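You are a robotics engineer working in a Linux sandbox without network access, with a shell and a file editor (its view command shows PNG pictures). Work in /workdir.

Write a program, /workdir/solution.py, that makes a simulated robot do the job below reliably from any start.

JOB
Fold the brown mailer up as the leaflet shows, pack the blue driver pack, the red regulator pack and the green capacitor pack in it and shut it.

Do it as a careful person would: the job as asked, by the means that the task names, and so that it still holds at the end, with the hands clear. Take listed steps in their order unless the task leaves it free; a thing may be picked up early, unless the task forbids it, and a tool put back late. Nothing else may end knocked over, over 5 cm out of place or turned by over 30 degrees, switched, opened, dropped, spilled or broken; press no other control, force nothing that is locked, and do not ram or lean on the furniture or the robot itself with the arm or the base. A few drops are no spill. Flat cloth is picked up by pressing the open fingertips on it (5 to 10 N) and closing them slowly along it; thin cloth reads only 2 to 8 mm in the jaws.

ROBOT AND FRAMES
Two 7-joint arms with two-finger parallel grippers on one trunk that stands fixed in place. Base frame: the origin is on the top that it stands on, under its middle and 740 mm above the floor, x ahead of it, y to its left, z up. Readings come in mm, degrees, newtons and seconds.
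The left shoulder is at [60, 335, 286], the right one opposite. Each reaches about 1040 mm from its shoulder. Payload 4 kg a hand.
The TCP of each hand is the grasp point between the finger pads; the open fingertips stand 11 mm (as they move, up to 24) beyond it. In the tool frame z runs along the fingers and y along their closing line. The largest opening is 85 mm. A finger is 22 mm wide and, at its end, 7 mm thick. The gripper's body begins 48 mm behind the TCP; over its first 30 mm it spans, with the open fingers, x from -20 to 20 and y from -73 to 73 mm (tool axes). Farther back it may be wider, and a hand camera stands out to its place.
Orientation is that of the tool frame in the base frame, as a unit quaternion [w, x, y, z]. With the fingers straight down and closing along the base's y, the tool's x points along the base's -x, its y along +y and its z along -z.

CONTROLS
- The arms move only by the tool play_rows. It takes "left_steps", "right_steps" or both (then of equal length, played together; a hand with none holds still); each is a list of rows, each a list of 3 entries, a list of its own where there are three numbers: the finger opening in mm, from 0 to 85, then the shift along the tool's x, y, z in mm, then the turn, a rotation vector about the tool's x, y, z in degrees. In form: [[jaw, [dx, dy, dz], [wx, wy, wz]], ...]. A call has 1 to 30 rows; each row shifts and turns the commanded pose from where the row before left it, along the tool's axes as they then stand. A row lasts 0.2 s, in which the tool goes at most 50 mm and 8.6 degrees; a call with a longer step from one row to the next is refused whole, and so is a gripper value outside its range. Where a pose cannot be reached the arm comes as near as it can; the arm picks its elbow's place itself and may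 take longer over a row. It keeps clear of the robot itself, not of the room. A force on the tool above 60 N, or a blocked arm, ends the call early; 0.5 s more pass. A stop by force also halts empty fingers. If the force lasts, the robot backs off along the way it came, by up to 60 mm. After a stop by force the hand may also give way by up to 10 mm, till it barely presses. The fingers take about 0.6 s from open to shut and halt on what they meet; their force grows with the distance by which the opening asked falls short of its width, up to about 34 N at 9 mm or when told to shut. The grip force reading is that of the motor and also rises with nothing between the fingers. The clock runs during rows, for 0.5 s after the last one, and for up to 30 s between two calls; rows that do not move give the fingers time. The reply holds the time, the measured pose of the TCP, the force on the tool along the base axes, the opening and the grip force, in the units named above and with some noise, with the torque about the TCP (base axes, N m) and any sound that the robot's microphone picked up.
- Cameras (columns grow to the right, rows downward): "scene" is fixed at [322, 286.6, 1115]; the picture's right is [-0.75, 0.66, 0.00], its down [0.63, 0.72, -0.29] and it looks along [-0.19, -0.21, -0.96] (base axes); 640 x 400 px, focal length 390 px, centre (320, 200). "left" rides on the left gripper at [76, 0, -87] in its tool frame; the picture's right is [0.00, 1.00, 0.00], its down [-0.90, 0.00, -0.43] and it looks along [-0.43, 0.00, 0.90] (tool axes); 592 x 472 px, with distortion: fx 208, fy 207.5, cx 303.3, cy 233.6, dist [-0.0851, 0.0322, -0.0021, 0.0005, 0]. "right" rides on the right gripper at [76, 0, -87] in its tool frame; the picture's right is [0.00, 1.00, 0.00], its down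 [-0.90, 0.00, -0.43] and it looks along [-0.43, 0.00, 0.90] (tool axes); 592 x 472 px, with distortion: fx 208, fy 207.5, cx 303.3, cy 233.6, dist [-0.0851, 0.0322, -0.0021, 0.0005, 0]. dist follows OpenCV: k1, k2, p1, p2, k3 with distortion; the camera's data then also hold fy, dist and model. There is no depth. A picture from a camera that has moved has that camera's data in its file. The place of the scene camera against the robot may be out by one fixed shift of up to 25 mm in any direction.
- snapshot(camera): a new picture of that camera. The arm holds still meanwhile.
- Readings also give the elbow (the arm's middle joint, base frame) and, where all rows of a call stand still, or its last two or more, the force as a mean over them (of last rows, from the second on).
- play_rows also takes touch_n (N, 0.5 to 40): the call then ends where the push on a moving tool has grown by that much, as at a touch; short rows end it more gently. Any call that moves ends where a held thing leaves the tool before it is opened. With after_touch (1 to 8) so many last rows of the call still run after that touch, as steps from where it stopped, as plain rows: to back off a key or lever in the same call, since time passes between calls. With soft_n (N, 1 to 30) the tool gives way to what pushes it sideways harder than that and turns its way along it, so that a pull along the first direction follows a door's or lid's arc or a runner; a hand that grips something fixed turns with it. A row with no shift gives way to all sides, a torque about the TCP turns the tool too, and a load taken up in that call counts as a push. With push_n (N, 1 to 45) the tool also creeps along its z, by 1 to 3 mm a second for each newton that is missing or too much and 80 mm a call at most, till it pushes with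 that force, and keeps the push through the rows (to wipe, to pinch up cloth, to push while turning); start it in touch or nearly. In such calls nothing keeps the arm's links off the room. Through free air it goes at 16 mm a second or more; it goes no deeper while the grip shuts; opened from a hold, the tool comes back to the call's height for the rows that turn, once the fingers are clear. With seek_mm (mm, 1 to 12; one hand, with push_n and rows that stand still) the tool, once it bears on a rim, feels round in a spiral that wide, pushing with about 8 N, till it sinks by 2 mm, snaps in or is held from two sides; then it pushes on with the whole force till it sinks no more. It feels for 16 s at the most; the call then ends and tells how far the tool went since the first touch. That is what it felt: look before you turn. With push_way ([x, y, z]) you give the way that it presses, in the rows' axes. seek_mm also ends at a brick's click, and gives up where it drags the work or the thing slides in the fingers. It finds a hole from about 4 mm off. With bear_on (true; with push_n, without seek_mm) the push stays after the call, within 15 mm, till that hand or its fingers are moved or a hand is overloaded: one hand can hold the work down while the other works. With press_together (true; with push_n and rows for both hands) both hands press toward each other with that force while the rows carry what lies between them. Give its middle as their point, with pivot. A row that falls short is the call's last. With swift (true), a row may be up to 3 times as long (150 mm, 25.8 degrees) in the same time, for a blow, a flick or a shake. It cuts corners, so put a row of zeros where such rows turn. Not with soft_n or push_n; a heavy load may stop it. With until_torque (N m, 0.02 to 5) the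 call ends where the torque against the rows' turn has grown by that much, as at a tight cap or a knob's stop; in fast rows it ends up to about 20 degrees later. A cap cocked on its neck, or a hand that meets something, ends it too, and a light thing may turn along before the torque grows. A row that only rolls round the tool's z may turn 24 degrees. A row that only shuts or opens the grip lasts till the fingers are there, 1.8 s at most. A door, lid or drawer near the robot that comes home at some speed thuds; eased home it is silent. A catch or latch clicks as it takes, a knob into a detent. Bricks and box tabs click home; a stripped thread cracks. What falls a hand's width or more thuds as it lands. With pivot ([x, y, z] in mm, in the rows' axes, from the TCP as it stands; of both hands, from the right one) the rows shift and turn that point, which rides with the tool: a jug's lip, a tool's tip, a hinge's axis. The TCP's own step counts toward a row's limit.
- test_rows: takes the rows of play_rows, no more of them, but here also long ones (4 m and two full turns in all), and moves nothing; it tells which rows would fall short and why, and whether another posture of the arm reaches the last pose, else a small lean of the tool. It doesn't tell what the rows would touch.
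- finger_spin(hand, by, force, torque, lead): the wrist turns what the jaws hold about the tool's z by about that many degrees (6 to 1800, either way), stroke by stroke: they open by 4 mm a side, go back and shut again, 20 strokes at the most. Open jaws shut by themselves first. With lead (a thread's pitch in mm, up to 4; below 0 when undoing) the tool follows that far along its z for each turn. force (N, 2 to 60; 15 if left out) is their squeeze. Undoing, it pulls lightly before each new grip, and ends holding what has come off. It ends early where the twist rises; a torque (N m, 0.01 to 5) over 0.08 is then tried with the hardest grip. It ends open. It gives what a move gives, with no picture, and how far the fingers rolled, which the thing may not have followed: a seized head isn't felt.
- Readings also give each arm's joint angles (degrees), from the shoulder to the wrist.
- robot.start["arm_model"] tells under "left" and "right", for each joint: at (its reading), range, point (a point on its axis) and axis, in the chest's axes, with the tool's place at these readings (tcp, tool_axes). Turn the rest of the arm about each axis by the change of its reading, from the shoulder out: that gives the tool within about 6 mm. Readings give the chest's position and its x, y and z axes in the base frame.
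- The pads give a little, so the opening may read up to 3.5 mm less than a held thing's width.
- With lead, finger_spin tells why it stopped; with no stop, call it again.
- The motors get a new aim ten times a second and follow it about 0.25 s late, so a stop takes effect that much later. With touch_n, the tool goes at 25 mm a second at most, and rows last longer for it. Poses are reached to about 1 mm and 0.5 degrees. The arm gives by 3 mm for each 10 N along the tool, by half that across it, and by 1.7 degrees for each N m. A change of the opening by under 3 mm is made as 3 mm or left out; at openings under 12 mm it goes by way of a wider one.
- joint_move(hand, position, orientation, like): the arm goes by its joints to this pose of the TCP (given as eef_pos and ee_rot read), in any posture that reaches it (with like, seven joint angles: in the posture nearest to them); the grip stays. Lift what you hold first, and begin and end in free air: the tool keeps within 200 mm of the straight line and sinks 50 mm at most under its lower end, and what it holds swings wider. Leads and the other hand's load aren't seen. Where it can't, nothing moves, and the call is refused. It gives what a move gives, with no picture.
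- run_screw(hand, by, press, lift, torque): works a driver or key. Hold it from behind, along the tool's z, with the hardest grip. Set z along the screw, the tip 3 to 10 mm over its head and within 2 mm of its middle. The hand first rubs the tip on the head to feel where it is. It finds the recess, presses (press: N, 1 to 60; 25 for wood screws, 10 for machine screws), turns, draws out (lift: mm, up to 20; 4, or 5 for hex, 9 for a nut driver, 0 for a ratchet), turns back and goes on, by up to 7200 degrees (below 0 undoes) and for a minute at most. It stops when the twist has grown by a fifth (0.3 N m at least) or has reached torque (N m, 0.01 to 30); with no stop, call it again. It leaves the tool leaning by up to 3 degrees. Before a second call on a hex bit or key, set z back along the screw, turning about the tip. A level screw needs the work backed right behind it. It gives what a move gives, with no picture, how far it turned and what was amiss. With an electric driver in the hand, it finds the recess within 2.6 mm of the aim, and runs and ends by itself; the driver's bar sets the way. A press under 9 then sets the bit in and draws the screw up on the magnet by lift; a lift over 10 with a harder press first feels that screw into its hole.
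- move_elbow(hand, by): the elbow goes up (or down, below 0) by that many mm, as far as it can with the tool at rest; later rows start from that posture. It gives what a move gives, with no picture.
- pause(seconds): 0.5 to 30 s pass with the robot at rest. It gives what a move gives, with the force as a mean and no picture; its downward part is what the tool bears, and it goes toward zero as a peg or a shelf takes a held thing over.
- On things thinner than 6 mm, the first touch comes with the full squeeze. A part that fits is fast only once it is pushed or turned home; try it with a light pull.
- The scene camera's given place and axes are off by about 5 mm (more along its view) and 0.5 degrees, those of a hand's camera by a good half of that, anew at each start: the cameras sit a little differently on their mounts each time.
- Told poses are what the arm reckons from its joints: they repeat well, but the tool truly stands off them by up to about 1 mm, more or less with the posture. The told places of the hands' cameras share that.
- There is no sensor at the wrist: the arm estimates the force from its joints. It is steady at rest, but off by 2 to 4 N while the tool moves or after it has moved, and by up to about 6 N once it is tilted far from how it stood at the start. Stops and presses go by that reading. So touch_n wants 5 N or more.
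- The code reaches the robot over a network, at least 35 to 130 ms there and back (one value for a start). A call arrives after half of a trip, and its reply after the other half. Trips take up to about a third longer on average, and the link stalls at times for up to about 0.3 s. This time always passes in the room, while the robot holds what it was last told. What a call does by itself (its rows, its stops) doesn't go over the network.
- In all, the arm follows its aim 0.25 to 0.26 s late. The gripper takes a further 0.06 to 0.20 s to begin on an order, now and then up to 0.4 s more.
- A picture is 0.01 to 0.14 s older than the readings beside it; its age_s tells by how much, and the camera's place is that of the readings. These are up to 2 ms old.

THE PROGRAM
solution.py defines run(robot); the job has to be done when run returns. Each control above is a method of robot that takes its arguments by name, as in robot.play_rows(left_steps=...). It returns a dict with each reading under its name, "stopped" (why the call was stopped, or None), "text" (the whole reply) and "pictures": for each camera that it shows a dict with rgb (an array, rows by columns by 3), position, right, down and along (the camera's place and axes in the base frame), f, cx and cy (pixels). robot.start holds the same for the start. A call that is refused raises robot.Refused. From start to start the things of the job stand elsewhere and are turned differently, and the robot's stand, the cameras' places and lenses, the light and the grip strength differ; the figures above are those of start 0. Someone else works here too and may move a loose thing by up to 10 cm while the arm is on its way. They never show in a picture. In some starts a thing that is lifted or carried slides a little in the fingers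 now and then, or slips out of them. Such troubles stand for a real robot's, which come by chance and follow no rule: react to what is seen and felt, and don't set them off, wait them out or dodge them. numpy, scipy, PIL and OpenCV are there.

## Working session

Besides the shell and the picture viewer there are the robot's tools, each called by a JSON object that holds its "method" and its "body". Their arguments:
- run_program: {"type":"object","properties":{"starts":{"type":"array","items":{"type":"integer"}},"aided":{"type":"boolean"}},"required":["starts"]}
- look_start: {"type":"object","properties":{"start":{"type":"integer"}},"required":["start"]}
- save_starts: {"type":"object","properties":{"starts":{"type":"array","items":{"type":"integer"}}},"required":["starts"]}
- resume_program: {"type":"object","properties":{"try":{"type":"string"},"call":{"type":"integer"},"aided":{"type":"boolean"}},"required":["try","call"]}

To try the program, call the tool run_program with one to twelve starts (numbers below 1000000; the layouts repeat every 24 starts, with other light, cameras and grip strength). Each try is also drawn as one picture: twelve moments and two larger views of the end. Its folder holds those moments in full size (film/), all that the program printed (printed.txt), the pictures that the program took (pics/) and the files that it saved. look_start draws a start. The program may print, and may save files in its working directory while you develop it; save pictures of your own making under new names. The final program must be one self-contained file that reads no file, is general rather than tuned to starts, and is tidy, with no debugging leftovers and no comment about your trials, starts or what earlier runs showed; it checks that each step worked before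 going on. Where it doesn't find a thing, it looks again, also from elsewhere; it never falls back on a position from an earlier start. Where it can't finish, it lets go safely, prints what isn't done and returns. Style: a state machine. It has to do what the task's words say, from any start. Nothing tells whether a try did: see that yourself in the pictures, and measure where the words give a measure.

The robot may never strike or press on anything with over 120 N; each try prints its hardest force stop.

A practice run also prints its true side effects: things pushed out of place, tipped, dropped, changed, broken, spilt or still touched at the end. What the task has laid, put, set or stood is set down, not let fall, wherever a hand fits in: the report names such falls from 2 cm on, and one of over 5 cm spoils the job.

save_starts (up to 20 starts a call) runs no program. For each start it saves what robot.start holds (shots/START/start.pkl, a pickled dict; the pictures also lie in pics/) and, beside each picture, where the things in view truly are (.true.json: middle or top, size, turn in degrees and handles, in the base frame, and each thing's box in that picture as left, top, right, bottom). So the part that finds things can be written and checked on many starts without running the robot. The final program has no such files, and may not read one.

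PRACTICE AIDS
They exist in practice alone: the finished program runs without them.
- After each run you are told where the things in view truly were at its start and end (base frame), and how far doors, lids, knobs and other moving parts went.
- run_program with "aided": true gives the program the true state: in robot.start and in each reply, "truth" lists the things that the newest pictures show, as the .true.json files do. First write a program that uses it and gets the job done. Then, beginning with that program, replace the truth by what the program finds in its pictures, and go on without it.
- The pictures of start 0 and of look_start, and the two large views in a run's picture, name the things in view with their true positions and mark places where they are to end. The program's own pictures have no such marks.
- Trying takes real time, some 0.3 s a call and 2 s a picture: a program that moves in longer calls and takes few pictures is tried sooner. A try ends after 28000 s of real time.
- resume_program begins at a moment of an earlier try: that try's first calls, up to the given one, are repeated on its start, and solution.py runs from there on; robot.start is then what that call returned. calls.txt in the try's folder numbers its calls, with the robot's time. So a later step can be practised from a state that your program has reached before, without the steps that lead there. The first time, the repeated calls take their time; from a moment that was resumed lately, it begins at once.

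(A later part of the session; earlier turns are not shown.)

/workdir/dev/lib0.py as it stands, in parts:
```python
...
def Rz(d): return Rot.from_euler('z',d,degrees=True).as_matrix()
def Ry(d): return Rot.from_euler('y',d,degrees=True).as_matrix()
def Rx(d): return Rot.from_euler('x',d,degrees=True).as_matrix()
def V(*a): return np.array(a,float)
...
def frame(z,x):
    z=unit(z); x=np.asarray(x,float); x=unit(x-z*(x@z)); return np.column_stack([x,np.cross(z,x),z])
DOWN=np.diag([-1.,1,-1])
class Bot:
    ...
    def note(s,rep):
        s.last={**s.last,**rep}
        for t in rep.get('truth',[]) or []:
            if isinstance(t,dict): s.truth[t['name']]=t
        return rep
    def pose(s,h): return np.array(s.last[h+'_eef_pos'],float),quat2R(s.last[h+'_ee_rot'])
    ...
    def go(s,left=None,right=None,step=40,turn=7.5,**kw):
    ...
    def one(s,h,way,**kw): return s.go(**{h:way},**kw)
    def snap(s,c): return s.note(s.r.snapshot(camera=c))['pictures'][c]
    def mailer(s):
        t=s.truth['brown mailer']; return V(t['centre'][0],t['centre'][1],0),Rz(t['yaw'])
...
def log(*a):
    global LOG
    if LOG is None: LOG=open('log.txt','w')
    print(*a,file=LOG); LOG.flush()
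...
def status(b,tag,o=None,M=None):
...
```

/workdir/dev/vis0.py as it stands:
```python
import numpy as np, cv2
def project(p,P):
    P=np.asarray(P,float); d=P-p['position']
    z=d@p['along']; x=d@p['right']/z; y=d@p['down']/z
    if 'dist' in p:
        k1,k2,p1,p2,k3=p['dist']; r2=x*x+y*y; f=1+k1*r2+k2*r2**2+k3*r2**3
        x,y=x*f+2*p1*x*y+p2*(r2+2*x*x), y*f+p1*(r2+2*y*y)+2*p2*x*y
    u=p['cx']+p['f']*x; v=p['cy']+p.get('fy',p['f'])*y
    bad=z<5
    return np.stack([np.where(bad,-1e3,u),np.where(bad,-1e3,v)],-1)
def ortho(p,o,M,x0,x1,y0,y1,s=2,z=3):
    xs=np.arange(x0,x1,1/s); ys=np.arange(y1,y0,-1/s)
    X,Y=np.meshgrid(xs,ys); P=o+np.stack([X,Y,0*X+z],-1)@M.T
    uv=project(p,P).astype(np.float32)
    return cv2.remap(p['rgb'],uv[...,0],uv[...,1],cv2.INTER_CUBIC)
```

{"method": "resume_program", "body": {"try": "009_start15", "call": 39, "aided": true}}

```text
start 15: the program ran to its end; ended at 111 s after 19 calls; force stops 0; side effects: spares box is still touched; picture: runs/010_start15/film.png
truly, at the start (base frame, mm): brown mailer middle [326.0, -115.0, 2.0], turned 73.0 degrees; blue driver pack middle [369.0, -366.0, 11.0], turned -146.0 degrees; brown mailer inside top [322.0, -114.0, 3.0], turned 73.0 degrees; red regulator pack middle [290.0, 200.0, 11.0], turned 14.0 degrees; green capacitor pack middle [230.0, -424.0, 11.0], turned 29.0 degrees; brown mailer right front ear middle [448.0, -25.0, 2.0], turned to -0.0 degrees (shut 90.0, open 0.0); brown mailer right wall top middle [375.0, 47.0, 2.0], turned to 0.0 degrees (shut 90.0, open 0.0); brown mailer right inner wall middle [385.0, 82.0, 2.0], turned to 0.0 degrees (shut 90.0, open 0.0); brown mailer right outer wall middle [364.0, 12.0, 2.0], turned to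 -0.0 degrees (shut 90.0, open 0.0); brown mailer front wall middle [414.0, -141.0, 2.0], turned to 0.0 degrees (shut 90.0, open 0.0); brown mailer right back ear middle [274.0, 28.0, 2.0], turned to 0.0 degrees (shut 90.0, open 0.0); brown mailer left front ear middle [378.0, -257.0, 2.0], turned to -0.0 degrees (shut 90.0, open 0.0); brown mailer back wall middle [237.0, -88.0, 2.0], turned to -0.0 degrees (shut 90.0, open 0.0)
truly, at the end (base frame, mm): brown mailer middle [319.0, -114.0, 2.0], turned 74.0 degrees; blue driver pack middle [369.0, -366.0, 11.0], turned -146.0 degrees; brown mailer inside top [315.0, -113.0, 3.0], turned 74.0 degrees; red regulator pack middle [290.0, 200.0, 11.0], turned 14.0 degrees; green capacitor pack middle [230.0, -424.0, 11.0], turned 29.0 degrees; brown mailer back wall middle [230.0, -88.0, 2.0], turned to 0.0 degrees (shut 90.0, open 0.0); brown mailer front wall middle [383.0, -133.0, 34.0], turned to 75.8 degrees (shut 90.0, open 0.0); brown mailer left front ear middle [349.0, -250.0, 33.0], turned to -0.0 degrees (shut 90.0, open 0.0); brown mailer left back ear middle [197.0, -205.0, 2.0], turned to 0.2 degrees (shut 90.0, open 0.0); brown mailer left outer wall middle [282.0, -241.0, 2.0], turned to 0.1 degrees (shut 90.0, open 0.0); brown mailer lid middle [143.0, -63.0, 2.0], turned to -0.0 degrees (shut 90.0, open 0.0); brown mailer left wall top middle [271.0, -276.0, 2.0], turned to -0.0 degrees (shut 90.0, open 0.0); brown mailer right back ear middle [266.0, 28.0, 2.0], turned to 0.0 degrees (shut 90.0, open 0.0); brown mailer left lid wing middle [111.0, -170.0, 2.0], turned to 0.0 degrees (shut 90.0, open 0.0); brown mailer right outer wall middle [356.0, 12.0, 2.0], turned to 0.3 degrees (shut 90.0, open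 0.0); brown mailer right front ear middle [417.0, -17.0, 33.0], turned to -0.0 degrees (shut 90.0, open 0.0)
truly, parts that move: brown mailer right front ear turns from 90 (shut) to 0 (open) degrees: -0 at the start, -0 to -0 on the way, -0 at the end; brown mailer right wall top turns from 90 (shut) to 0 (open) degrees: 0 at the start, 0 to 0 on the way, 0 at the end; brown mailer right inner wall turns from 90 (shut) to 0 (open) degrees: 0 at the start, 0 to 0 on the way, 0 at the end; brown mailer right outer wall turns from 90 (shut) to 0 (open) degrees: -0 at the start, -0 to 0.6 on the way, 0.3 at the end; brown mailer front wall turns from 90 (shut) to 0 (open) degrees: 0 at the start, 0 to 128.4 on the way, 75.8 at the end; brown mailer right back ear turns from 90 (shut) to 0 (open) degrees: 0 at the start, 0 to 0 on the way, 0 at the end; brown mailer left front ear turns from 90 (shut) to 0 (open) degrees: -0 at the start, -0 to -0 on the way, -0 at the end; brown mailer back wall turns from 90 (shut) to 0 (open) degrees: -0 at the start, -0 to 0.8 on the way, 0 at the end
```

```bash
cd /workdir; cat $(ls -d runs/*|tail -1)/log.txt
```

```text
 48.3 start      L[-27.8  44.1  24.4] F[-0.3  3.7 16.2] g0 R[ -39.9 -137.    26.3] F[-1.2  2.6 -0.4] g0 | ([319.0, -114.0, 2.0], 74.0, 0) F=64
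 50.8 at         L[-27.9  44.1  24.3] F[-0.4  3.5 16.2] g0 R[-39.9 -39.5  66.3] F[-2.3 -1.5  0.2] g0 | ([319.0, -114.0, 2.0], 74.0, 0) F=127
 53.1 rel        L[-27.9  44.   24.4] F[-0.5  3.5 16.1] g0 R[ -40.6 -114.    53.1] F[-1.1  3.4 -0.3] g0 | ([319.0, -114.0, 2.0], 74.0, 0) F=67
 55.5 at         L[-27.9  44.   24.3] F[-0.5  3.3 16.2] g0 R[-39.9 -39.   66. ] F[-0.2 -1.8  1.1] g0 | ([319.0, -114.0, 2.0], 74.0, 0) F=128
 57.8 rel        L[-27.9  44.   24.4] F[-0.6  3.4 16.1] g0 R[ -40.  -114.    53.3] F[-1.1  0.3 -0.5] g0 | ([319.0, -114.0, 2.0], 74.0, 0) F=69
 60.2 at         L[-28.   43.9  24.3] F[-0.5  3.2 16.2] g0 R[-40.  -39.6  66.4] F[-1.2 -1.4  0.2] g0 | ([319.0, -114.0, 2.0], 74.0, 0) F=127
 62.7 hold2      L[-28.   43.9  24.3] F[-0.6  3.3 16.1] g0 R[-40.  -39.4  66.3] F[-0.9 -1.1  0.4] g0 | ([319.0, -114.0, 2.0], 74.0, 0) F=127
 65.1 rel        L[-28.   43.9  24.4] F[-0.7  3.1 16. ] g0 R[ -40.3 -114.    52.6] F[ 0.3  3.1 -2.6] g0 | ([319.0, -114.0, 2.0], 74.0, 0) F=73
 67.4 at         L[-28.   43.9  24.3] F[-0.7  3.  16. ] g0 R[-40.  -39.4  65.8] F[ 0.7 -0.6  2. ] g0 | ([319.0, -114.0, 2.0], 74.0, 0) F=128
 73.0 hold5      L[-28.   43.8  24.4] F[-0.6  3.2 16. ] g0 R[-40.1 -39.5  65.8] F[ 0.6 -0.3  2.3] g0 | ([319.0, -114.0, 2.0], 74.0, 0) F=128
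 75.3 rel        L[-28.   43.8  24.4] F[-0.6  3.1 15.9] g0 R[ -40.5 -113.8   52.8] F[0.2 3.  0.8] g0 | ([319.0, -114.0, 2.0], 74.0, 0) F=75
 77.7 at         L[-28.   43.8  24.4] F[-0.7  3.  16. ] g0 R[-40.2 -39.4  66.1] F[-0.5 -0.8 -0.1] g0 | ([319.0, -114.0, 2.0], 74.0, 0) F=128
 93.2 hold15     L[-28.1  43.6  24.4] F[-0.7  2.9 15.8] g0 R[-40.3 -39.7  66.2] F[-0.1 -0.7  0.2] g0 | ([319.0, -114.0, 2.0], 74.0, 0) F=128
 95.5 rel        L[-28.1  43.5  24.4] F[-0.8  3.  15.7] g0 R[ -39.9 -113.8   53.2] F[-1.3  2.8  0.4] g0 | ([319.0, -114.0, 2.0], 74.0, 0) F=75
 97.9 at         L[-28.1  43.5  24.4] F[-0.8  2.9 15.7] g0 R[-39.8 -39.4  65.8] F[ 0.  -1.1  0.2] g0 | ([319.0, -114.0, 2.0], 74.0, 0) F=128
100.2 rel        L[-28.1  43.5  24.4] F[-0.8  2.9 15.7] g0 R[ -39.8 -113.    52.7] F[-1.2  3.7 -1.3] g0 | ([319.0, -114.0, 2.0], 74.0, 0) F=75
110.8 wait       L[-28.1  43.1  24.3] F[-0.9  2.7 15.7] g0 R[ -39.8 -113.    52.9] F[-1.   3.7 -1. ] g0 | ([319.0, -114.0, 2.0], 74.0, 0) F=75
```

```bash
cd /workdir; cat > dev/maps.py <<'EOF'
import sys; sys.path.insert(0,'dev')
from vis0 import *; from lib0 import *
tiles=[]
for i in range(24):
    d=pickle.load(open(f'shots/{i}/start.pkl','rb'))
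    s=0.23
    M=Rz(-90)  # image up = +x, image right = -y
    im=ortho(d['pictures']['scene'],V(0,0,0),M,-750,750,-350,750,s,0).copy()
    im=np.clip(im*(90/np.median(im[im.sum(2)>0])),0,255).astype('uint8')
    px=lambda x,y:(int((750-y)*s),int((750-x)*s))
    for x in range(-200,750,100): cv2.line(im,px(x,750),px(x,720 if x else 650),(255,255,0),1)
    for x in (300,400): cv2.line(im,px(x,750),px(x,-750),(255,255,0) if x==400 else (255,0,255),1)
    for c,r in(((0,0),45),((60,330),48),((60,-330),48)): cv2.circle(im,px(*c),int(r*s),(255,0,0),1)
    cv2.putText(im,str(i),(5,18),0,0.6,(255,255,255),2)
    tiles.append(im)
m=np.vstack([np.hstack(tiles[4*r:4*r+4]) for r in range(6)])
cv2.imwrite('tmp/a.png',m[:,:,::-1]); print(m.shape)
EOF
python3 dev/maps.py
```

```text
(1518, 1380, 3)
```

View /workdir/tmp/a.png

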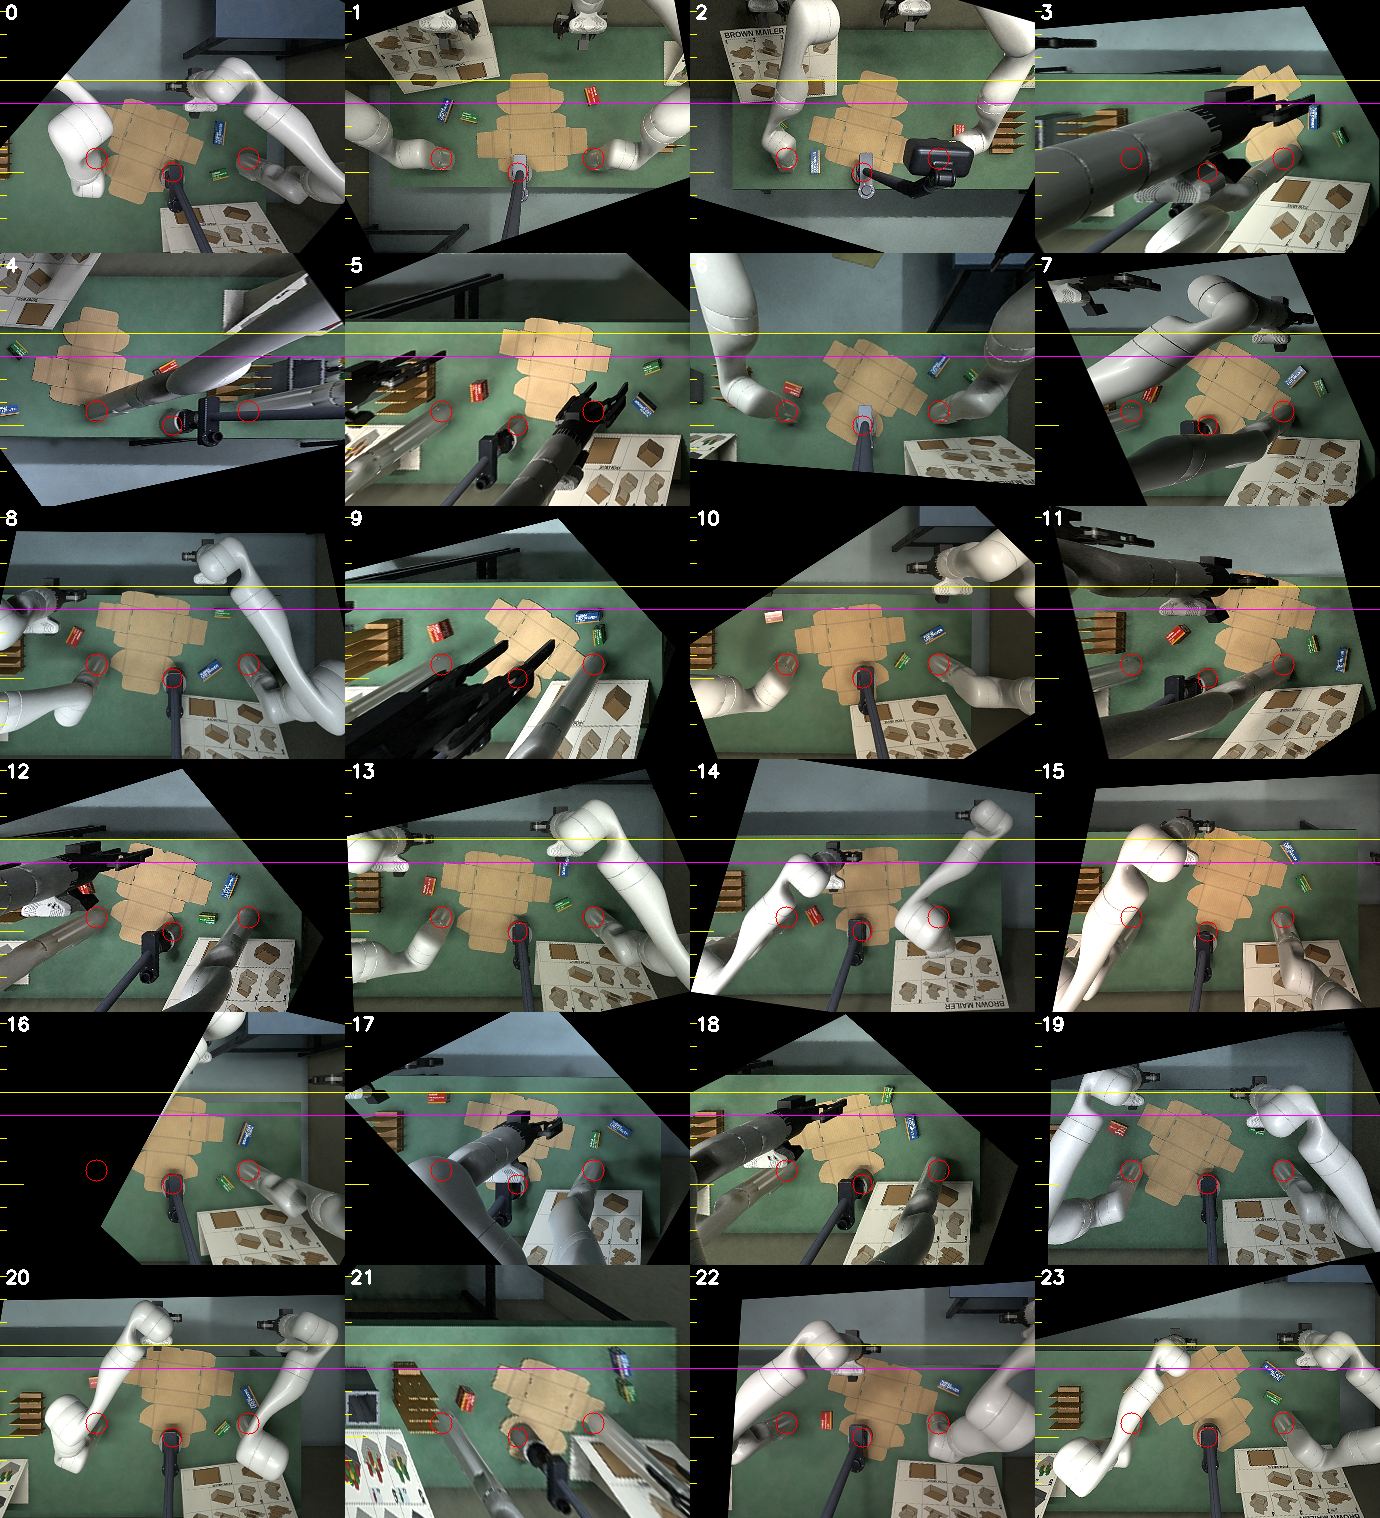

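```bash
cd /workdir
cat > solution.py <<'EOF'
import sys; sys.path.insert(0,'/workdir/dev')
from lib0 import *
def run(robot):
    b=Bot(robot)
    st=lambda t:status(b,t)
    pics=[]
    # right camera looks at the left hand
    c=V(560,-60,300); Rc=frame(V(0,1,0),V(0,0,1))@Ry(25.5)
    Rc=frame(V(0,1,0),V(0,0,1)); Rc=Rc@Ry(25.5)
    b.go(left=[(V(520,260,240),DOWN,85)])
    b.go(right=[(V(520,0,330)-Rc@V(76,0,-87),Rc,85)]); st('look')
    for rot,jaw in((0,85),(0,0),(-90,0),(-90,40),(-90,85)):
        b.go(left=[(V(520,200,300),Rz(rot)@DOWN,jaw,4)]); b.note(robot.pause(seconds=0.5)); st('pose')
        pics.append((b.snap('right'),b.pose('left'),jaw))
    pickle.dump(pics,open('hand.pkl','wb'))
    b.go(left=[(V(480,480,300),DOWN,85)])
    b.go(right=[(V(400,-100,300),DOWN,85)])
    b.snap('scene')
    o,M=b.mailer()
    R=Rz(-19)@DOWN
    b.go(right=[(o+V(0,0,100),R),(o+V(0,0,25),R)])
    b.go(right=[(o+V(0,0,11),R)],step=5); st('press')
    for d,a in(((30,0),0),((30,0),20),((30,60),20),((30,120),20),((0,120),-20),((60,-10),0)):
        b.go(right=[(o+V(*d,11),Rz(a)@R)],step=15,turn=4); st('drag')
    b.snap('scene')
    b.go(right=[(o+V(60,-10,100),R)]); st('up')
    for p in((120,0,100),(90,0,100),(60,0,100),(30,0,100),(0,0,300)):
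        b.cmd['right']=(b.cmd['right'][0],b.cmd['right'][1])
        rows,_,_=b.rows('right',[(V(*p),R)],step=20)
        log(p,robot.test_rows(right_steps=rows[:30])['text'][:500])
EOF
```

```text
(no output)
```

{"method": "run_program", "body": {"starts": [0], "aided": true}}

```text
start 0: the program ran to its end; ended at 45 s after 35 calls; force stops 0; side effects: none; picture: runs/011_start0/film.png
truly, at the start (base frame, mm): brown mailer middle [181.0, 98.0, 2.0], turned 71.0 degrees; blue driver pack middle [194.0, -206.0, 11.0], turned -6.0 degrees; brown mailer inside top [177.0, 100.0, 3.0], turned 71.0 degrees; red regulator pack middle [234.0, 477.0, 11.0], turned 129.0 degrees; green capacitor pack middle [15.0, -207.0, 11.0], turned -74.0 degrees; brown mailer front wall middle [268.0, 68.0, 2.0], turned to 0.0 degrees (shut 90.0, open 0.0); brown mailer left front ear middle [227.0, -46.0, 2.0], turned to -0.0 degrees (shut 90.0, open 0.0); brown mailer right front ear middle [307.0, 182.0, 2.0], turned to -0.0 degrees (shut 90.0, open 0.0); brown mailer left outer wall middle [137.0, -26.0, 2.0], turned to -0.0 degrees (shut 90.0, open 0.0); brown mailer right outer wall middle [225.0, 223.0, 2.0], turned to -0.0 degrees (shut 90.0, open 0.0); brown mailer left wall top middle [125.0, -61.0, 2.0], turned to 0.0 degrees (shut 90.0, open 0.0); brown mailer right wall top middle [237.0, 257.0, 2.0], turned to 0.0 degrees (shut 90.0, open 0.0); brown mailer left inner wall middle [113.0, -95.0, 2.0], turned to 0.0 degrees (shut 90.0, open 0.0); brown mailer right inner wall middle [249.0, 292.0, 2.0], turned to 0.0 degrees (shut 90.0, open 0.0); brown mailer back wall middle [94.0, 129.0, 2.0], turned to -0.0 degrees (shut 90.0,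 open 0.0); brown mailer left back ear middle [55.0, 14.0, 2.0], turned to 0.0 degrees (shut 90.0, open 0.0)
truly, at the end (base frame, mm): brown mailer middle [230.0, 78.0, 2.0], turned 70.0 degrees; blue driver pack middle [194.0, -206.0, 11.0], turned -6.0 degrees; brown mailer inside top [227.0, 80.0, 3.0], turned 70.0 degrees; red regulator pack middle [234.0, 477.0, 11.0], turned 129.0 degrees; green capacitor pack middle [15.0, -207.0, 11.0], turned -74.0 degrees; brown mailer front wall middle [317.0, 47.0, 2.0], turned to 0.2 degrees (shut 90.0, open 0.0); brown mailer back wall middle [143.0, 110.0, 2.0], turned to 0.0 degrees (shut 90.0, open 0.0); brown mailer right outer wall middle [275.0, 202.0, 2.0], turned to -0.0 degrees (shut 90.0, open 0.0); brown mailer right front ear middle [357.0, 161.0, 2.0], turned to 0.2 degrees (shut 90.0, open 0.0); brown mailer left outer wall middle [185.0, -46.0, 2.0], turned to 0.0 degrees (shut 90.0, open 0.0); brown mailer right back ear middle [186.0, 223.0, 2.0], turned to 0.2 degrees (shut 90.0, open 0.0); brown mailer right wall top middle [288.0, 237.0, 2.0], turned to 0.1 degrees (shut 90.0, open 0.0); brown mailer left front ear middle [275.0, -67.0, 2.0], turned to 0.0 degrees (shut 90.0, open 0.0); brown mailer left back ear middle [103.0, -5.0, 2.0], turned to 0.0 degrees (shut 90.0, open 0.0); brown mailer left wall top middle [173.0, -81.0, 2.0], turned to -0.0 degrees (shut 90.0, open 0.0); brown mailer lid middle [58.0, 141.0, 2.0], turned to -0.0 degrees (shut 90.0, open 0.0)
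truly, parts that move: brown mailer front wall turns from 90 (shut) to 0 (open) degrees: 0 at the start, 0 to 0.2 on the way, 0.2 at the end; brown mailer left front ear turns from 90 (shut) to 0 (open) degrees: -0 at the start, -0 to -0 on the way, 0 at the end; brown mailer right front ear turns from 90 (shut) to 0 (open) degrees: -0 at the start, -0 to 0.2 on the way, 0.2 at the end; brown mailer left outer wall turns from 90 (shut) to 0 (open) degrees: -0 at the start, -0 to -0 on the way, 0 at the end; brown mailer right outer wall turns from 90 (shut) to 0 (open) degrees: -0 at the start, -0 to -0 on the way, -0 at the end; brown mailer left wall top turns from 90 (shut) to 0 (open) degrees: 0 at the start, 0 to 0 on the way, -0 at the end; brown mailer right wall top turns from 90 (shut) to 0 (open) degrees: 0 at the start, 0 to 0.1 on the way, 0.1 at the end; brown mailer left inner wall turns from 90 (shut) to 0 (open) degrees: 0 at the start, 0 to 0 on the way, -0 at the end
```

```bash
cd /workdir; D=$(ls -d runs/*|tail -1); cat $D/log.txt; python3 -c "
import sys; sys.path.insert(0,'dev')
from vis0 import *; from lib0 import *
pics=pickle.load(open('$D/hand.pkl','rb'))
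T=[]
for p,(t,R),jaw in pics:
    u=R[:,0] if abs(R[0,0])>0.7 else R[:,1]
    M=np.column_stack([u,-R[:,2],np.cross(u,-R[:,2])])
    s=1.3
    im=ortho(p,t,M,-110,110,-40,260,s,0).copy()
    im=(255*(im/255.)**0.55).astype('uint8')
    for x in range(-100,101,20): cv2.line(im,(int((x+110)*s),0),(int((x+110)*s),8 if x else 390),(255,255,0),1)
    for y in range(-20,260,20): cv2.line(im,(0,int((260-y)*s)),(8 if y%100 else 30,int((260-y)*s)),(255,255,0),1)
    T.append(im)
cv2.imwrite('tmp/a.png',np.hstack(T)[:,:,::-1])
"
```

```text
  6.3 look       L[519.9 260.3 239.5] F[-0.1  2.   1.7] g85 R[520.1 111.3 298.3] F[-3.7  0.5  0.3] g85 | ([181.0, 98.0, 2.0], 71.0, 0) 
  8.7 pose       L[519.6 199.6 299.3] F[-0.2 -0.3  0. ] g85 R[519.7 111.3 298.7] F[-3.3  0.5  0.1] g85 | ([181.0, 98.0, 2.0], 71.0, 0) 
 11.9 pose       L[519.6 199.6 299.3] F[-0.1 -0.4  0.1] g0 R[519.7 111.3 298.7] F[-3.3  0.5  0.3] g85 | ([181.0, 98.0, 2.0], 71.0, 0) 
 15.9 pose       L[519.8 199.4 299.5] F[1.4 1.4 0.6] g0 R[519.7 111.3 298.7] F[-3.2  0.6  0.3] g85 | ([181.0, 98.0, 2.0], 71.0, 0) 
 18.9 pose       L[519.8 199.4 299.5] F[1.3 1.4 0.5] g40 R[519.7 111.3 298.7] F[-3.3  0.7  0.3] g85 | ([181.0, 98.0, 2.0], 71.0, 0) 
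 21.7 pose       L[519.8 199.4 299.5] F[1.4 1.5 0.6] g85 R[519.7 111.3 298.7] F[-3.2  0.5  0.3] g85 | ([181.0, 98.0, 2.0], 71.0, 0) 
 33.0 press      L[480.  479.9 299.9] F[ 0.9 -0.5  0.3] g85 R[181.1  98.3  14.1] F[-1.5 -1.4  8.1] g86 | ([181.0, 98.0, 2.0], 71.0, 0) 
 33.9 drag       L[480.  479.9 299.9] F[ 1.  -0.5  0.3] g85 R[209.2  99.2  14.1] F[-3.3 -0.2  6.7] g86 | ([199.0, 98.0, 2.0], 71.0, 0) 
 35.5 drag       L[480.  480.  299.9] F[ 0.9 -0.5  0.3] g85 R[211.2  99.2  14. ] F[-1.5  0.4  7. ] g86 | ([200.0, 98.0, 2.0], 71.0, 0) 
 36.8 drag       L[480.  479.9 299.9] F[ 0.9 -0.5  0.4] g85 R[211.6 156.9  13.9] F[ 0.3 -2.3  4.4] g86 | ([200.0, 117.0, 2.0], 72.0, 0) 
 38.1 drag       L[480.  479.9 299.9] F[ 0.9 -0.5  0.2] g85 R[211.1 217.8  13.8] F[-0.3 -2.5  6.6] g86 | ([201.0, 140.0, 2.0], 74.0, 0) 
 40.7 drag       L[480.  479.9 299.9] F[ 0.9 -0.4  0.4] g85 R[182.1 219.4  14. ] F[ 1.7 -0.1  5.2] g86 | ([192.0, 140.0, 2.0], 71.0, 0) 
 43.2 drag       L[480.  479.9 299.9] F[ 1.  -0.5  0.3] g85 R[240.6  90.2  13.8] F[-1.7  3.6  6.3] g86 | ([230.0, 79.0, 2.0], 70.0, 0) 
 44.4 up         L[480.  479.9 299.8] F[ 1.  -0.6  0.3] g85 R[240.9  88.1 100.7] F[-0.2  0.2  0.5] g85 | ([230.0, 78.0, 2.0], 70.0, 0) 
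(120, 0, 100) every row is in reach
(90, 0, 100) every row is in reach
(60, 0, 100) right hand would fall short: row 11 (row 11: the arm would meet the robot's body; short by 9.0 mm and 0.0 degrees; no clear posture reaches the last pose from here; it does with the tool turned by [-14.0, 5.0, 0.0] degrees about the base axes)
(30, 0, 100) right hand would fall short: row 11, 12 (row 11: the arm would meet the robot's body; short by 18.0 mm and 0.0 degrees; no clear posture reaches the last pose from here; it does with the tool turned by [-7.0, 13.0, 0.0] degrees about the base axes)
(0, 0, 300) right hand would fall short: row 17 (row 17: the arm would meet the robot's body; short by 19.0 mm and 0.0 degrees; no clear posture reaches the last pose from here; it does with the tool turned by [-14.0, 5.0, 0.0] degrees about the base axes)
```

View /workdir/tmp/a.png

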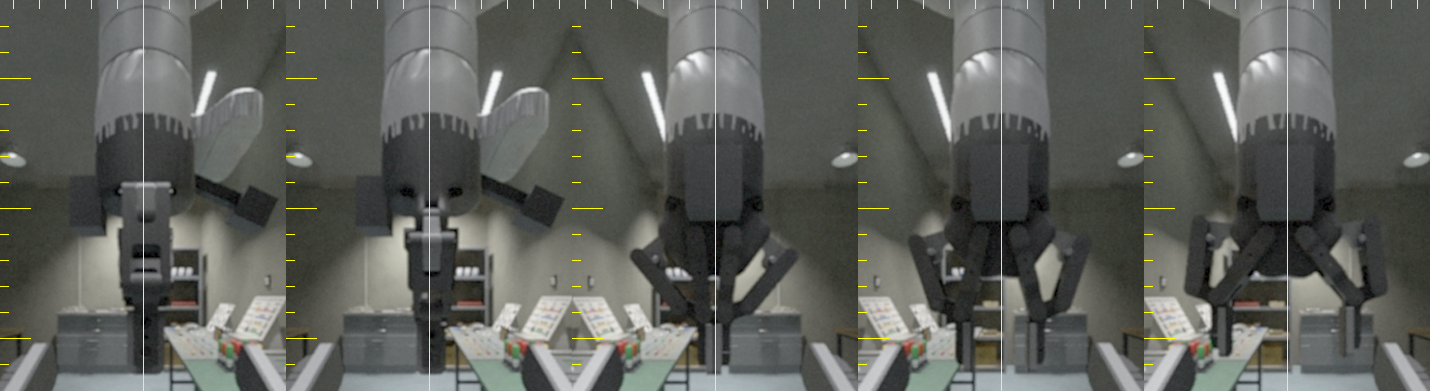

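```bash
cd /workdir
grep -n "" runs/011_start0/calls.txt | sed -n 22,30p | tr '\n' ';'; cat > solution.py <<'EOF'
import sys; sys.path.insert(0,'/workdir/dev')
from lib0 import *
def run(robot):
    b=Bot(robot)
    st=lambda t:status(b,t)
    b.snap('scene')
    R0=Rz(-19)@DOWN
    for name,R,jaw,low,depth,step in(('open20',R0,85,V(0,0,11),7,10),('closed',R0,0,V(0,0,24),3,10),('tiltY',R0@Ry(20),85,V(-11,0,11),3,10),('tiltX',R0@Rx(25),0,V(0,8,24),3,10),('slow',R0,85,V(0,0,11),3,2),('light',R0,85,V(0,0,11),1,10)):
        o=V(*b.truth['brown mailer']['centre'][:2],3)
        zlow=max((R@V(sx*11,sy*abs(low[1]),low[2]))[2]*-1 for sx in(-1,1) for sy in(-1,1))
        P=lambda x,y,z:(o+V(x,y,z+zlow),R,jaw)
        b.go(right=[(b.cmd['right'][0]+V(0,0,20),None),P(0,0,20)+(3,)])
        b.go(right=[P(0,0,-depth)],step=8); st(name)
        b.go(right=[P(0,-40,-depth)],step=step); st(' -40')
        b.go(right=[P(0,0,-depth)],step=step); st(' 0')
EOF
```

```text
22:22 33.0 s play_rows;23:23 33.9 s play_rows;24:24 35.5 s play_rows;25:25 36.8 s play_rows;26:26 38.1 s play_rows;27:27 40.7 s play_rows;28:28 43.2 s play_rows;29:29 43.2 s snapshot;30:30 44.4 s play_rows;
```

{"method": "resume_program", "body": {"try": "011_start0", "call": 26, "aided": true}}

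```text
start 0: the program ran to its end; ended at 76 s after 25 calls; force stops 0; side effects: spares box is still touched; picture: runs/012_start0/film.png
truly, at the start (base frame, mm): brown mailer middle [181.0, 98.0, 2.0], turned 71.0 degrees; blue driver pack middle [194.0, -206.0, 11.0], turned -6.0 degrees; brown mailer inside top [177.0, 100.0, 3.0], turned 71.0 degrees; red regulator pack middle [234.0, 477.0, 11.0], turned 129.0 degrees; green capacitor pack middle [15.0, -207.0, 11.0], turned -74.0 degrees; brown mailer front wall middle [268.0, 68.0, 2.0], turned to 0.0 degrees (shut 90.0, open 0.0); brown mailer left front ear middle [227.0, -46.0, 2.0], turned to -0.0 degrees (shut 90.0, open 0.0); brown mailer right front ear middle [307.0, 182.0, 2.0], turned to -0.0 degrees (shut 90.0, open 0.0); brown mailer left outer wall middle [137.0, -26.0, 2.0], turned to -0.0 degrees (shut 90.0, open 0.0); brown mailer right outer wall middle [225.0, 223.0, 2.0], turned to -0.0 degrees (shut 90.0, open 0.0); brown mailer left wall top middle [125.0, -61.0, 2.0], turned to 0.0 degrees (shut 90.0, open 0.0); brown mailer right wall top middle [237.0, 257.0, 2.0], turned to 0.0 degrees (shut 90.0, open 0.0); brown mailer left inner wall middle [113.0, -95.0, 2.0], turned to 0.0 degrees (shut 90.0, open 0.0); brown mailer right inner wall middle [249.0, 292.0, 2.0], turned to 0.0 degrees (shut 90.0, open 0.0); brown mailer back wall middle [94.0, 129.0, 2.0], turned to -0.0 degrees (shut 90.0, open 0.0); brown mailer left back ear middle [55.0, 14.0, 2.0], turned to 0.0 degrees (shut 90.0, open 0.0)
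truly, at the end (base frame, mm): brown mailer middle [202.0, 140.0, 2.0], turned 72.0 degrees; blue driver pack middle [194.0, -206.0, 11.0], turned -6.0 degrees; brown mailer inside top [198.0, 142.0, 3.0], turned 72.0 degrees; red regulator pack middle [234.0, 477.0, 11.0], turned 129.0 degrees; brown mailer front wall middle [290.0, 113.0, 2.0], turned to 0.3 degrees (shut 90.0, open 0.0); brown mailer back wall middle [113.0, 168.0, 2.0], turned to -0.0 degrees (shut 90.0, open 0.0); brown mailer left outer wall middle [162.0, 15.0, 2.0], turned to 0.0 degrees (shut 90.0, open 0.0); brown mailer right outer wall middle [242.0, 266.0, 2.0], turned to 0.0 degrees (shut 90.0, open 0.0); brown mailer left front ear middle [252.0, -3.0, 2.0], turned to 0.5 degrees (shut 90.0, open 0.0); brown mailer left back ear middle [78.0, 52.0, 2.0], turned to 0.5 degrees (shut 90.0, open 0.0); brown mailer right front ear middle [325.0, 228.0, 2.0], turned to 0.3 degrees (shut 90.0, open 0.0); brown mailer right back ear middle [151.0, 284.0, 2.0], turned to 0.3 degrees (shut 90.0, open 0.0); brown mailer left wall top middle [151.0, -21.0, 2.0], turned to 0.0 degrees (shut 90.0, open 0.0); brown mailer right wall top middle [253.0, 301.0, 2.0], turned to 0.0 degrees (shut 90.0, open 0.0); brown mailer lid middle [27.0, 196.0, 2.0], turned to 0.0 degrees (shut 90.0, open 0.0); brown mailer left inner wall middle [140.0, -55.0, 2.0], turned to -0.0 degrees (shut 90.0, open 0.0)
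truly, parts that move: brown mailer front wall turns from 90 (shut) to 0 (open) degrees: 0 at the start, 0 to 0.3 on the way, 0.3 at the end; brown mailer left front ear turns from 90 (shut) to 0 (open) degrees: -0 at the start, -0 to 0.5 on the way, 0.5 at the end; brown mailer right front ear turns from 90 (shut) to 0 (open) degrees: -0 at the start, -0 to 0.3 on the way, 0.3 at the end; brown mailer left outer wall turns from 90 (shut) to 0 (open) degrees: -0 at the start, -0 to 0.4 on the way, 0 at the end; brown mailer right outer wall turns from 90 (shut) to 0 (open) degrees: -0 at the start, -0 to 0.4 on the way, 0 at the end; brown mailer left wall top turns from 90 (shut) to 0 (open) degrees: 0 at the start, -0.1 to 0 on the way, 0 at the end; brown mailer right wall top turns from 90 (shut) to 0 (open) degrees: 0 at the start, -0.1 to 0.1 on the way, 0 at the end; brown mailer left inner wall turns from 90 (shut) to 0 (open) degrees: 0 at the start, 0 to 0 on the way, -0 at the end
```

```bash
cd /workdir; D=$(ls -d runs/*|tail -1); cut -c1-18,62- $D/log.txt
```

```text
 40.9 open20     L[200.7 140.4  13.7] F[-1.6 -5.6 20.2] g86 | ([201.0, 140.0, 2.0], 74.0, 0) 
 42.2  -40       L[200.4 106.6  12.8] F[-3.2  4.9 15.3] g86 | ([203.0, 122.0, 2.0], 73.0, 0) 
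 43.5  0         L[202.  137.2  12.8] F[ 0.7 -8.  21.4] g87 | ([201.0, 137.0, 2.0], 73.0, 0) 
  stopped: stopped the tool; the commanded pose is now the measured one
 45.4 closed     L[200.7 137.3  27.3] F[-2.  -1.2  8. ] g0 | ([201.0, 138.0, 2.0], 73.0, 0) 
 46.8  -40       L[201.   98.8  27.2] F[-1.3  1.9  5.9] g0 | ([202.0, 120.0, 2.0], 72.0, 0) 
 48.1  0         L[201.6 136.2  27.2] F[-0.6 -3.2  7.5] g0 | ([202.0, 135.0, 2.0], 73.0, 0) 
 50.7 tiltY      L[201.5 135.4  16.9] F[-1.8 -0.6  6.3] g86 | ([202.0, 135.0, 2.0], 73.0, 0) 
 52.1  -40       L[202.1  97.   16.6] F[-1.9  2.6  8.4] g86 | ([204.0, 115.0, 2.0], 72.0, 0) 
 53.4  0         L[202.2 133.6  16.6] F[-0.1 -3.5  7. ] g86 | ([202.0, 134.0, 2.0], 72.0, 0) 
 56.4 tiltX      L[201.7 133.7  26.4] F[-0.1 -1.7  3.4] g0 | ([202.0, 134.0, 2.0], 72.0, 0) 
 57.8  -40       L[201.6  93.9  26.8] F[-0.4  0.7  2.5] g0 | ([202.0, 120.0, 2.0], 72.0, 0) 
 59.1  0         L[202.6 133.   26.5] F[ 0.9 -0.8  7. ] g0 | ([202.0, 134.0, 2.0], 72.0, 0) 
 61.8 slow       L[201.5 133.7  14. ] F[ 0.2 -0.5  6.8] g86 | ([202.0, 134.0, 2.0], 72.0, 0) 
 66.3  -40       L[202.5  95.8  13.8] F[-1.9  2.8  4.8] g86 | ([205.0, 118.0, 2.0], 72.0, 0) 
 70.8  0         L[202.5 132.6  13.5] F[ 0.6 -2.7  8.2] g86 | ([202.0, 138.0, 2.0], 72.0, 0) 
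 73.3 light      L[201.8 138.8  14.2] F[-0.8  0.3  2.7] g85 | ([202.0, 138.0, 2.0], 72.0, 0) 
 74.7  -40       L[202.   97.3  14.2] F[-1.   1.1  4.3] g85 | ([204.0, 127.0, 2.0], 72.0, 0) 
 76.0  0         L[201.8 137.7  14.1] F[-0.2 -2.9  4.1] g86 | ([202.0, 140.0, 2.0], 72.0, 0) 
```

```bash
cd /workdir
cat > dev/a_geom.py <<'EOF'
import cv2
import numpy as np
from scipy.spatial.transform import Rotation

HANDS = ("left", "right")
OTHER = {"left": "right", "right": "left"}
SIDE = {"left": 1, "right": -1}
EX, EY, EZ = np.eye(3)


# ---------------------------------------------------------------- geometry

def vec(*values):
    return np.array(values, float)


def unit(v):
    return np.asarray(v, float) / np.linalg.norm(v)


def turn(axis, degrees):
    return Rotation.from_rotvec(unit(axis) * np.radians(degrees)).as_matrix()


def cos(degrees):
    return np.cos(np.radians(degrees))


def sin(degrees):
    return np.sin(np.radians(degrees))


def wrap(degrees):
    return (degrees + 180.0) % 360.0 - 180.0


def upright(camera_side):
    """Tool orientation with the fingers straight down and the camera on the given side."""
    x = unit([camera_side[0], camera_side[1], 0.0])
    return np.column_stack([x, np.cross(-EZ, x), -EZ])


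def lean(toward, degrees):
    """Rotation that tips the wrist of an upright hand toward a level direction."""
    return turn(np.cross(EZ, toward), degrees)


class Place:
    """A frame lying on the table: origin and turn about the vertical."""

    def __init__(self, x, y, yaw):
        self.x, self.y, self.yaw = float(x), float(y), float(yaw)
        self.origin = vec(x, y, 0)
        self.axes = turn(EZ, yaw)

    def to_base(self, points):
        return np.asarray(points, float) @ self.axes.T + self.origin

    def from_base(self, points):
        return (np.asarray(points, float) - self.origin) @ self.axes

    def poses(self, path):
        return [Pose(self.to_base(p.at), self.axes @ p.axes, p.jaw, p.rows) for p in path]

    def __repr__(self):
        return f"({self.x:.1f}, {self.y:.1f}, {self.yaw:.1f} deg)"


class Pose:
    """A waypoint of a hand: TCP, tool axes, opening, and the least number of rows to get there."""

    def __init__(self, at, axes, jaw, rows=1):
        self.at, self.axes, self.jaw, self.rows = np.asarray(at, float), axes, float(jaw), rows

    def moved(self, shift=(0, 0, 0), jaw=None, rows=1):
        return Pose(self.at + np.asarray(shift, float), self.axes, self.jaw if jaw is None else jaw, rows)

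    def back(self, distance, jaw=None, rows=1):
        return self.moved(-distance * self.axes[:, 2], jaw, rows)


FINGER_HALF_WIDTH = 11.0
FINGER_THICKNESS = 7.5


def tip_reach(jaw):
    """How far the fingertips stand beyond the TCP at this opening."""
    return np.sqrt(57.15 ** 2 - (jaw / 2 - 5.3) ** 2) - 32.9


def tip_corners(axes, jaw, finger=None):
    """Corners of the fingertips' ends from the TCP; `finger` is a direction that picks one of the two."""
    sides = (-1, 1) if finger is None else (np.sign(axes[:, 1] @ finger),)
    corners = [(sx * FINGER_HALF_WIDTH, sy * (jaw / 2 + t), tip_reach(jaw))
               for sx in (-1, 1) for sy in sides for t in (0, FINGER_THICKNESS)]
    return np.array(corners) @ axes.T


def tip_at(point, axes, jaw=0.0, toward=(), finger=None, rows=1):
    """The pose that puts the middle of the fingertip at `point`, or, along each of the
    mutually square directions in `toward`, its foremost corner."""
    corners = tip_corners(axes, jaw, finger)
    offset = corners.mean(0)
    for direction in toward:
        offset = offset + direction * ((corners @ direction).max() - offset @ direction)
    return Pose(np.asarray(point, float) - offset, axes, jaw, rows)


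def between(a, b, share):
    spin = Rotation.from_matrix(a.axes.T @ b.axes).as_rotvec()
    return Pose(a.at + share * (b.at - a.at), a.axes @ Rotation.from_rotvec(share * spin).as_matrix(),
                a.jaw + share * (b.jaw - a.jaw))


def spread(start, path, step, swing):
    """The path cut into steps of at most `step` mm and `swing` degrees."""
    poses = []
    for goal in path:
        angle = np.degrees(Rotation.from_matrix(start.axes.T @ goal.axes).magnitude())
        count = int(max(goal.rows, np.ceil(np.linalg.norm(goal.at - start.at) / step), np.ceil(angle / swing)))
        for i in range(1, count + 1):
            poses.append(between(start, goal, i / count).moved(jaw=goal.jaw))
        start = goal
    return poses

EOF
cat > dev/b_kin.py <<'EOF'

# ---------------------------------------------------------------- arm model

class Arm:
    """Shoulder-elbow-wrist model of one arm, for choosing among ways to do a step."""

    def __init__(self, hand, start):
        model = start["arm_model"][hand]
        points = np.array(model["point"]) + np.array(start["chest position"])
        tcp = np.array(model["tcp"]) + np.array(start["chest position"])
        self.hand = hand
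        self.shoulder = vec(points[0][0], points[0][1], points[1][2])
        self.upper = np.linalg.norm(points[3] - points[1])
        self.fore = np.linalg.norm(points[5] - points[3])
        self.tool = np.linalg.norm(tcp - points[5])
        self.low, self.high = np.array(model["range"], float).T
        mirror = -np.sign(model["axis"][0][2])
        self.signs = np.array([mirror, 1, mirror, 1, mirror, 1, mirror])
        self.roll_zero = 0.0
        tool_axes = np.array(model["tool_axes"]).T
        joints, _, _ = self.solve(tcp[None], tool_axes[None], np.array([self.swivel(points[3], points[5])]))
        self.roll_zero = 90.0 * np.round((model["at"][6] - joints[0, 0, 6]) * mirror / 90.0)

    def elbow_axes(self, wrist):
        along = wrist - self.shoulder
        reach = np.linalg.norm(along, axis=-1, keepdims=True)
        along = along / reach
        up = EZ - along * along[..., 2:]
        up = up / np.linalg.norm(up, axis=-1, keepdims=True)
        return reach, along, up, np.cross(up, along)

    def swivel(self, elbow, wrist):
        _, _, up, left = self.elbow_axes(wrist)
        return np.degrees(np.arctan2((elbow - self.shoulder) @ left, (elbow - self.shoulder) @ up))

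    def solve(self, at, axes, swivels):
        """Joint readings, elbows and wrists for n poses and k elbow swivels (arrays of n by k)."""
        wrist = at - self.tool * axes[:, :, 2]
        reach, along, up, left = (a[:, None] for a in self.elbow_axes(wrist))
        share = np.clip((self.upper ** 2 + reach ** 2 - self.fore ** 2) / (2 * self.upper * reach), -1, 1)
        out = cos(swivels)[None, :, None] * up + sin(swivels)[None, :, None] * left
        upper = share * along + np.sqrt(1 - share ** 2) * out
        elbow = self.shoulder + self.upper * upper
        wrist = np.broadcast_to(wrist[:, None], elbow.shape)
        fore = wrist - elbow
        stretch = np.linalg.norm(fore, axis=-1) - self.fore
        fore = fore / np.linalg.norm(fore, axis=-1, keepdims=True)
        x, y, z = (np.broadcast_to(e, elbow.shape) for e in (EX, EY, EZ))
        angles = []
        for link in (upper, fore, np.broadcast_to(axes[:, None, :, 2], elbow.shape)):
            roll = np.arctan2((link * y).sum(-1), (link * x).sum(-1))[..., None]
            pitch = np.arccos(np.clip((link * z).sum(-1), -1, 1))[..., None]
            x, y = np.cos(roll) * x + np.sin(roll) * y, np.cos(roll) * y - np.sin(roll) * x
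            x, z = np.cos(pitch) * x - np.sin(pitch) * z, link
            angles += [roll, pitch]
        tool_x = axes[:, None, :, 0]
        angles.append(np.arctan2((tool_x * y).sum(-1), (tool_x * x).sum(-1))[..., None])
        joints = np.degrees(np.concatenate(angles, -1))
        joints[..., 0] *= -1
        joints[..., 6] += self.roll_zero
        joints = wrap(joints) * self.signs
        joints[..., 3] -= np.maximum(stretch, 0)
        return joints, elbow, wrist

EOF
python3 - <<'EOF'
exec(open('/workdir/dev/a_geom.py').read()); exec(open('/workdir/dev/b_kin.py').read())
import pickle
np.set_printoptions(precision=1,suppress=True,linewidth=200)
for i in (0,1,5):
  d=pickle.load(open(f'/workdir/shots/{i}/start.pkl','rb'))
  for h in HANDS:
    a=Arm(h,d); q=d[h+'_ee_rot']; R=Rotation.from_quat(q[1:]+q[:1]).as_matrix(); p=np.array(d[h+'_eef_pos'])
    sw=a.swivel(np.array(d[h+'_elbow']),p-a.tool*R[:,2])
    j,e,w=a.solve(p[None],R[None],np.array([sw]))
    print(h,a.roll_zero,round(sw,1),j[0,0],np.array(d[h+'_joint angles']),e[0,0]-d[h+'_elbow'])
print(a.upper,a.fore,a.tool,a.shoulder,[tip_reach(w) for w in(0,20,40,60,85)])
EOF
```

```text
left -180.0 -24.2 [   1.1   31.1   41.8   73.   -20.3   83.2 -141.3] [   3.    30.5   44.7   74.1  -21.    83.6 -140.2] [ 0.  -0.2  0.4]
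right -180.0 -2.6 [ 44.1  24.2  -5.4  85.    2.5  70.8 130. ] [ 45.7  24.2  -2.7  84.9   1.2  70.7 131.4] [-0.1 -0.  -0.3]
left 180.0 10.5 [ -7.2  13.4 -36.5  92.7   8.2  76.6 149.4] [ -3.5  13.9 -31.8  91.8   7.5  76.4 150.6] [-0.2  0.2  0.2]
right -180.0 -17.0 [-15.1  17.  -50.   92.8  13.3  76.3 143.2] [-11.9  17.7 -45.9  91.6  13.   76.1 144.2] [-0.1 -0.1  0.1]
left 180.0 10.9 [ 34.9  46.9 -13.3  38.3   9.6  95.4 136.8] [ 36.   47.   -9.7  38.    7.   95.2 138. ] [-0.1  0.2  0.3]
right 180.0 11.9 [ -21.6   26.2   22.9   75.   -10.    80.7 -136. ] [ -19.8   25.8   25.9   75.7  -11.1   80.9 -134.9] [ 0.7 -0.5  0.4]
420.80819858933353 314.4281793987301 309.5003231016085 [  60.  -330.   285.8] [np.float64(24.003712532663457), np.float64(24.056408770216542), np.float64(22.327099326327108), np.float64(18.636710217087007), np.float64(10.485279761688759)]
```

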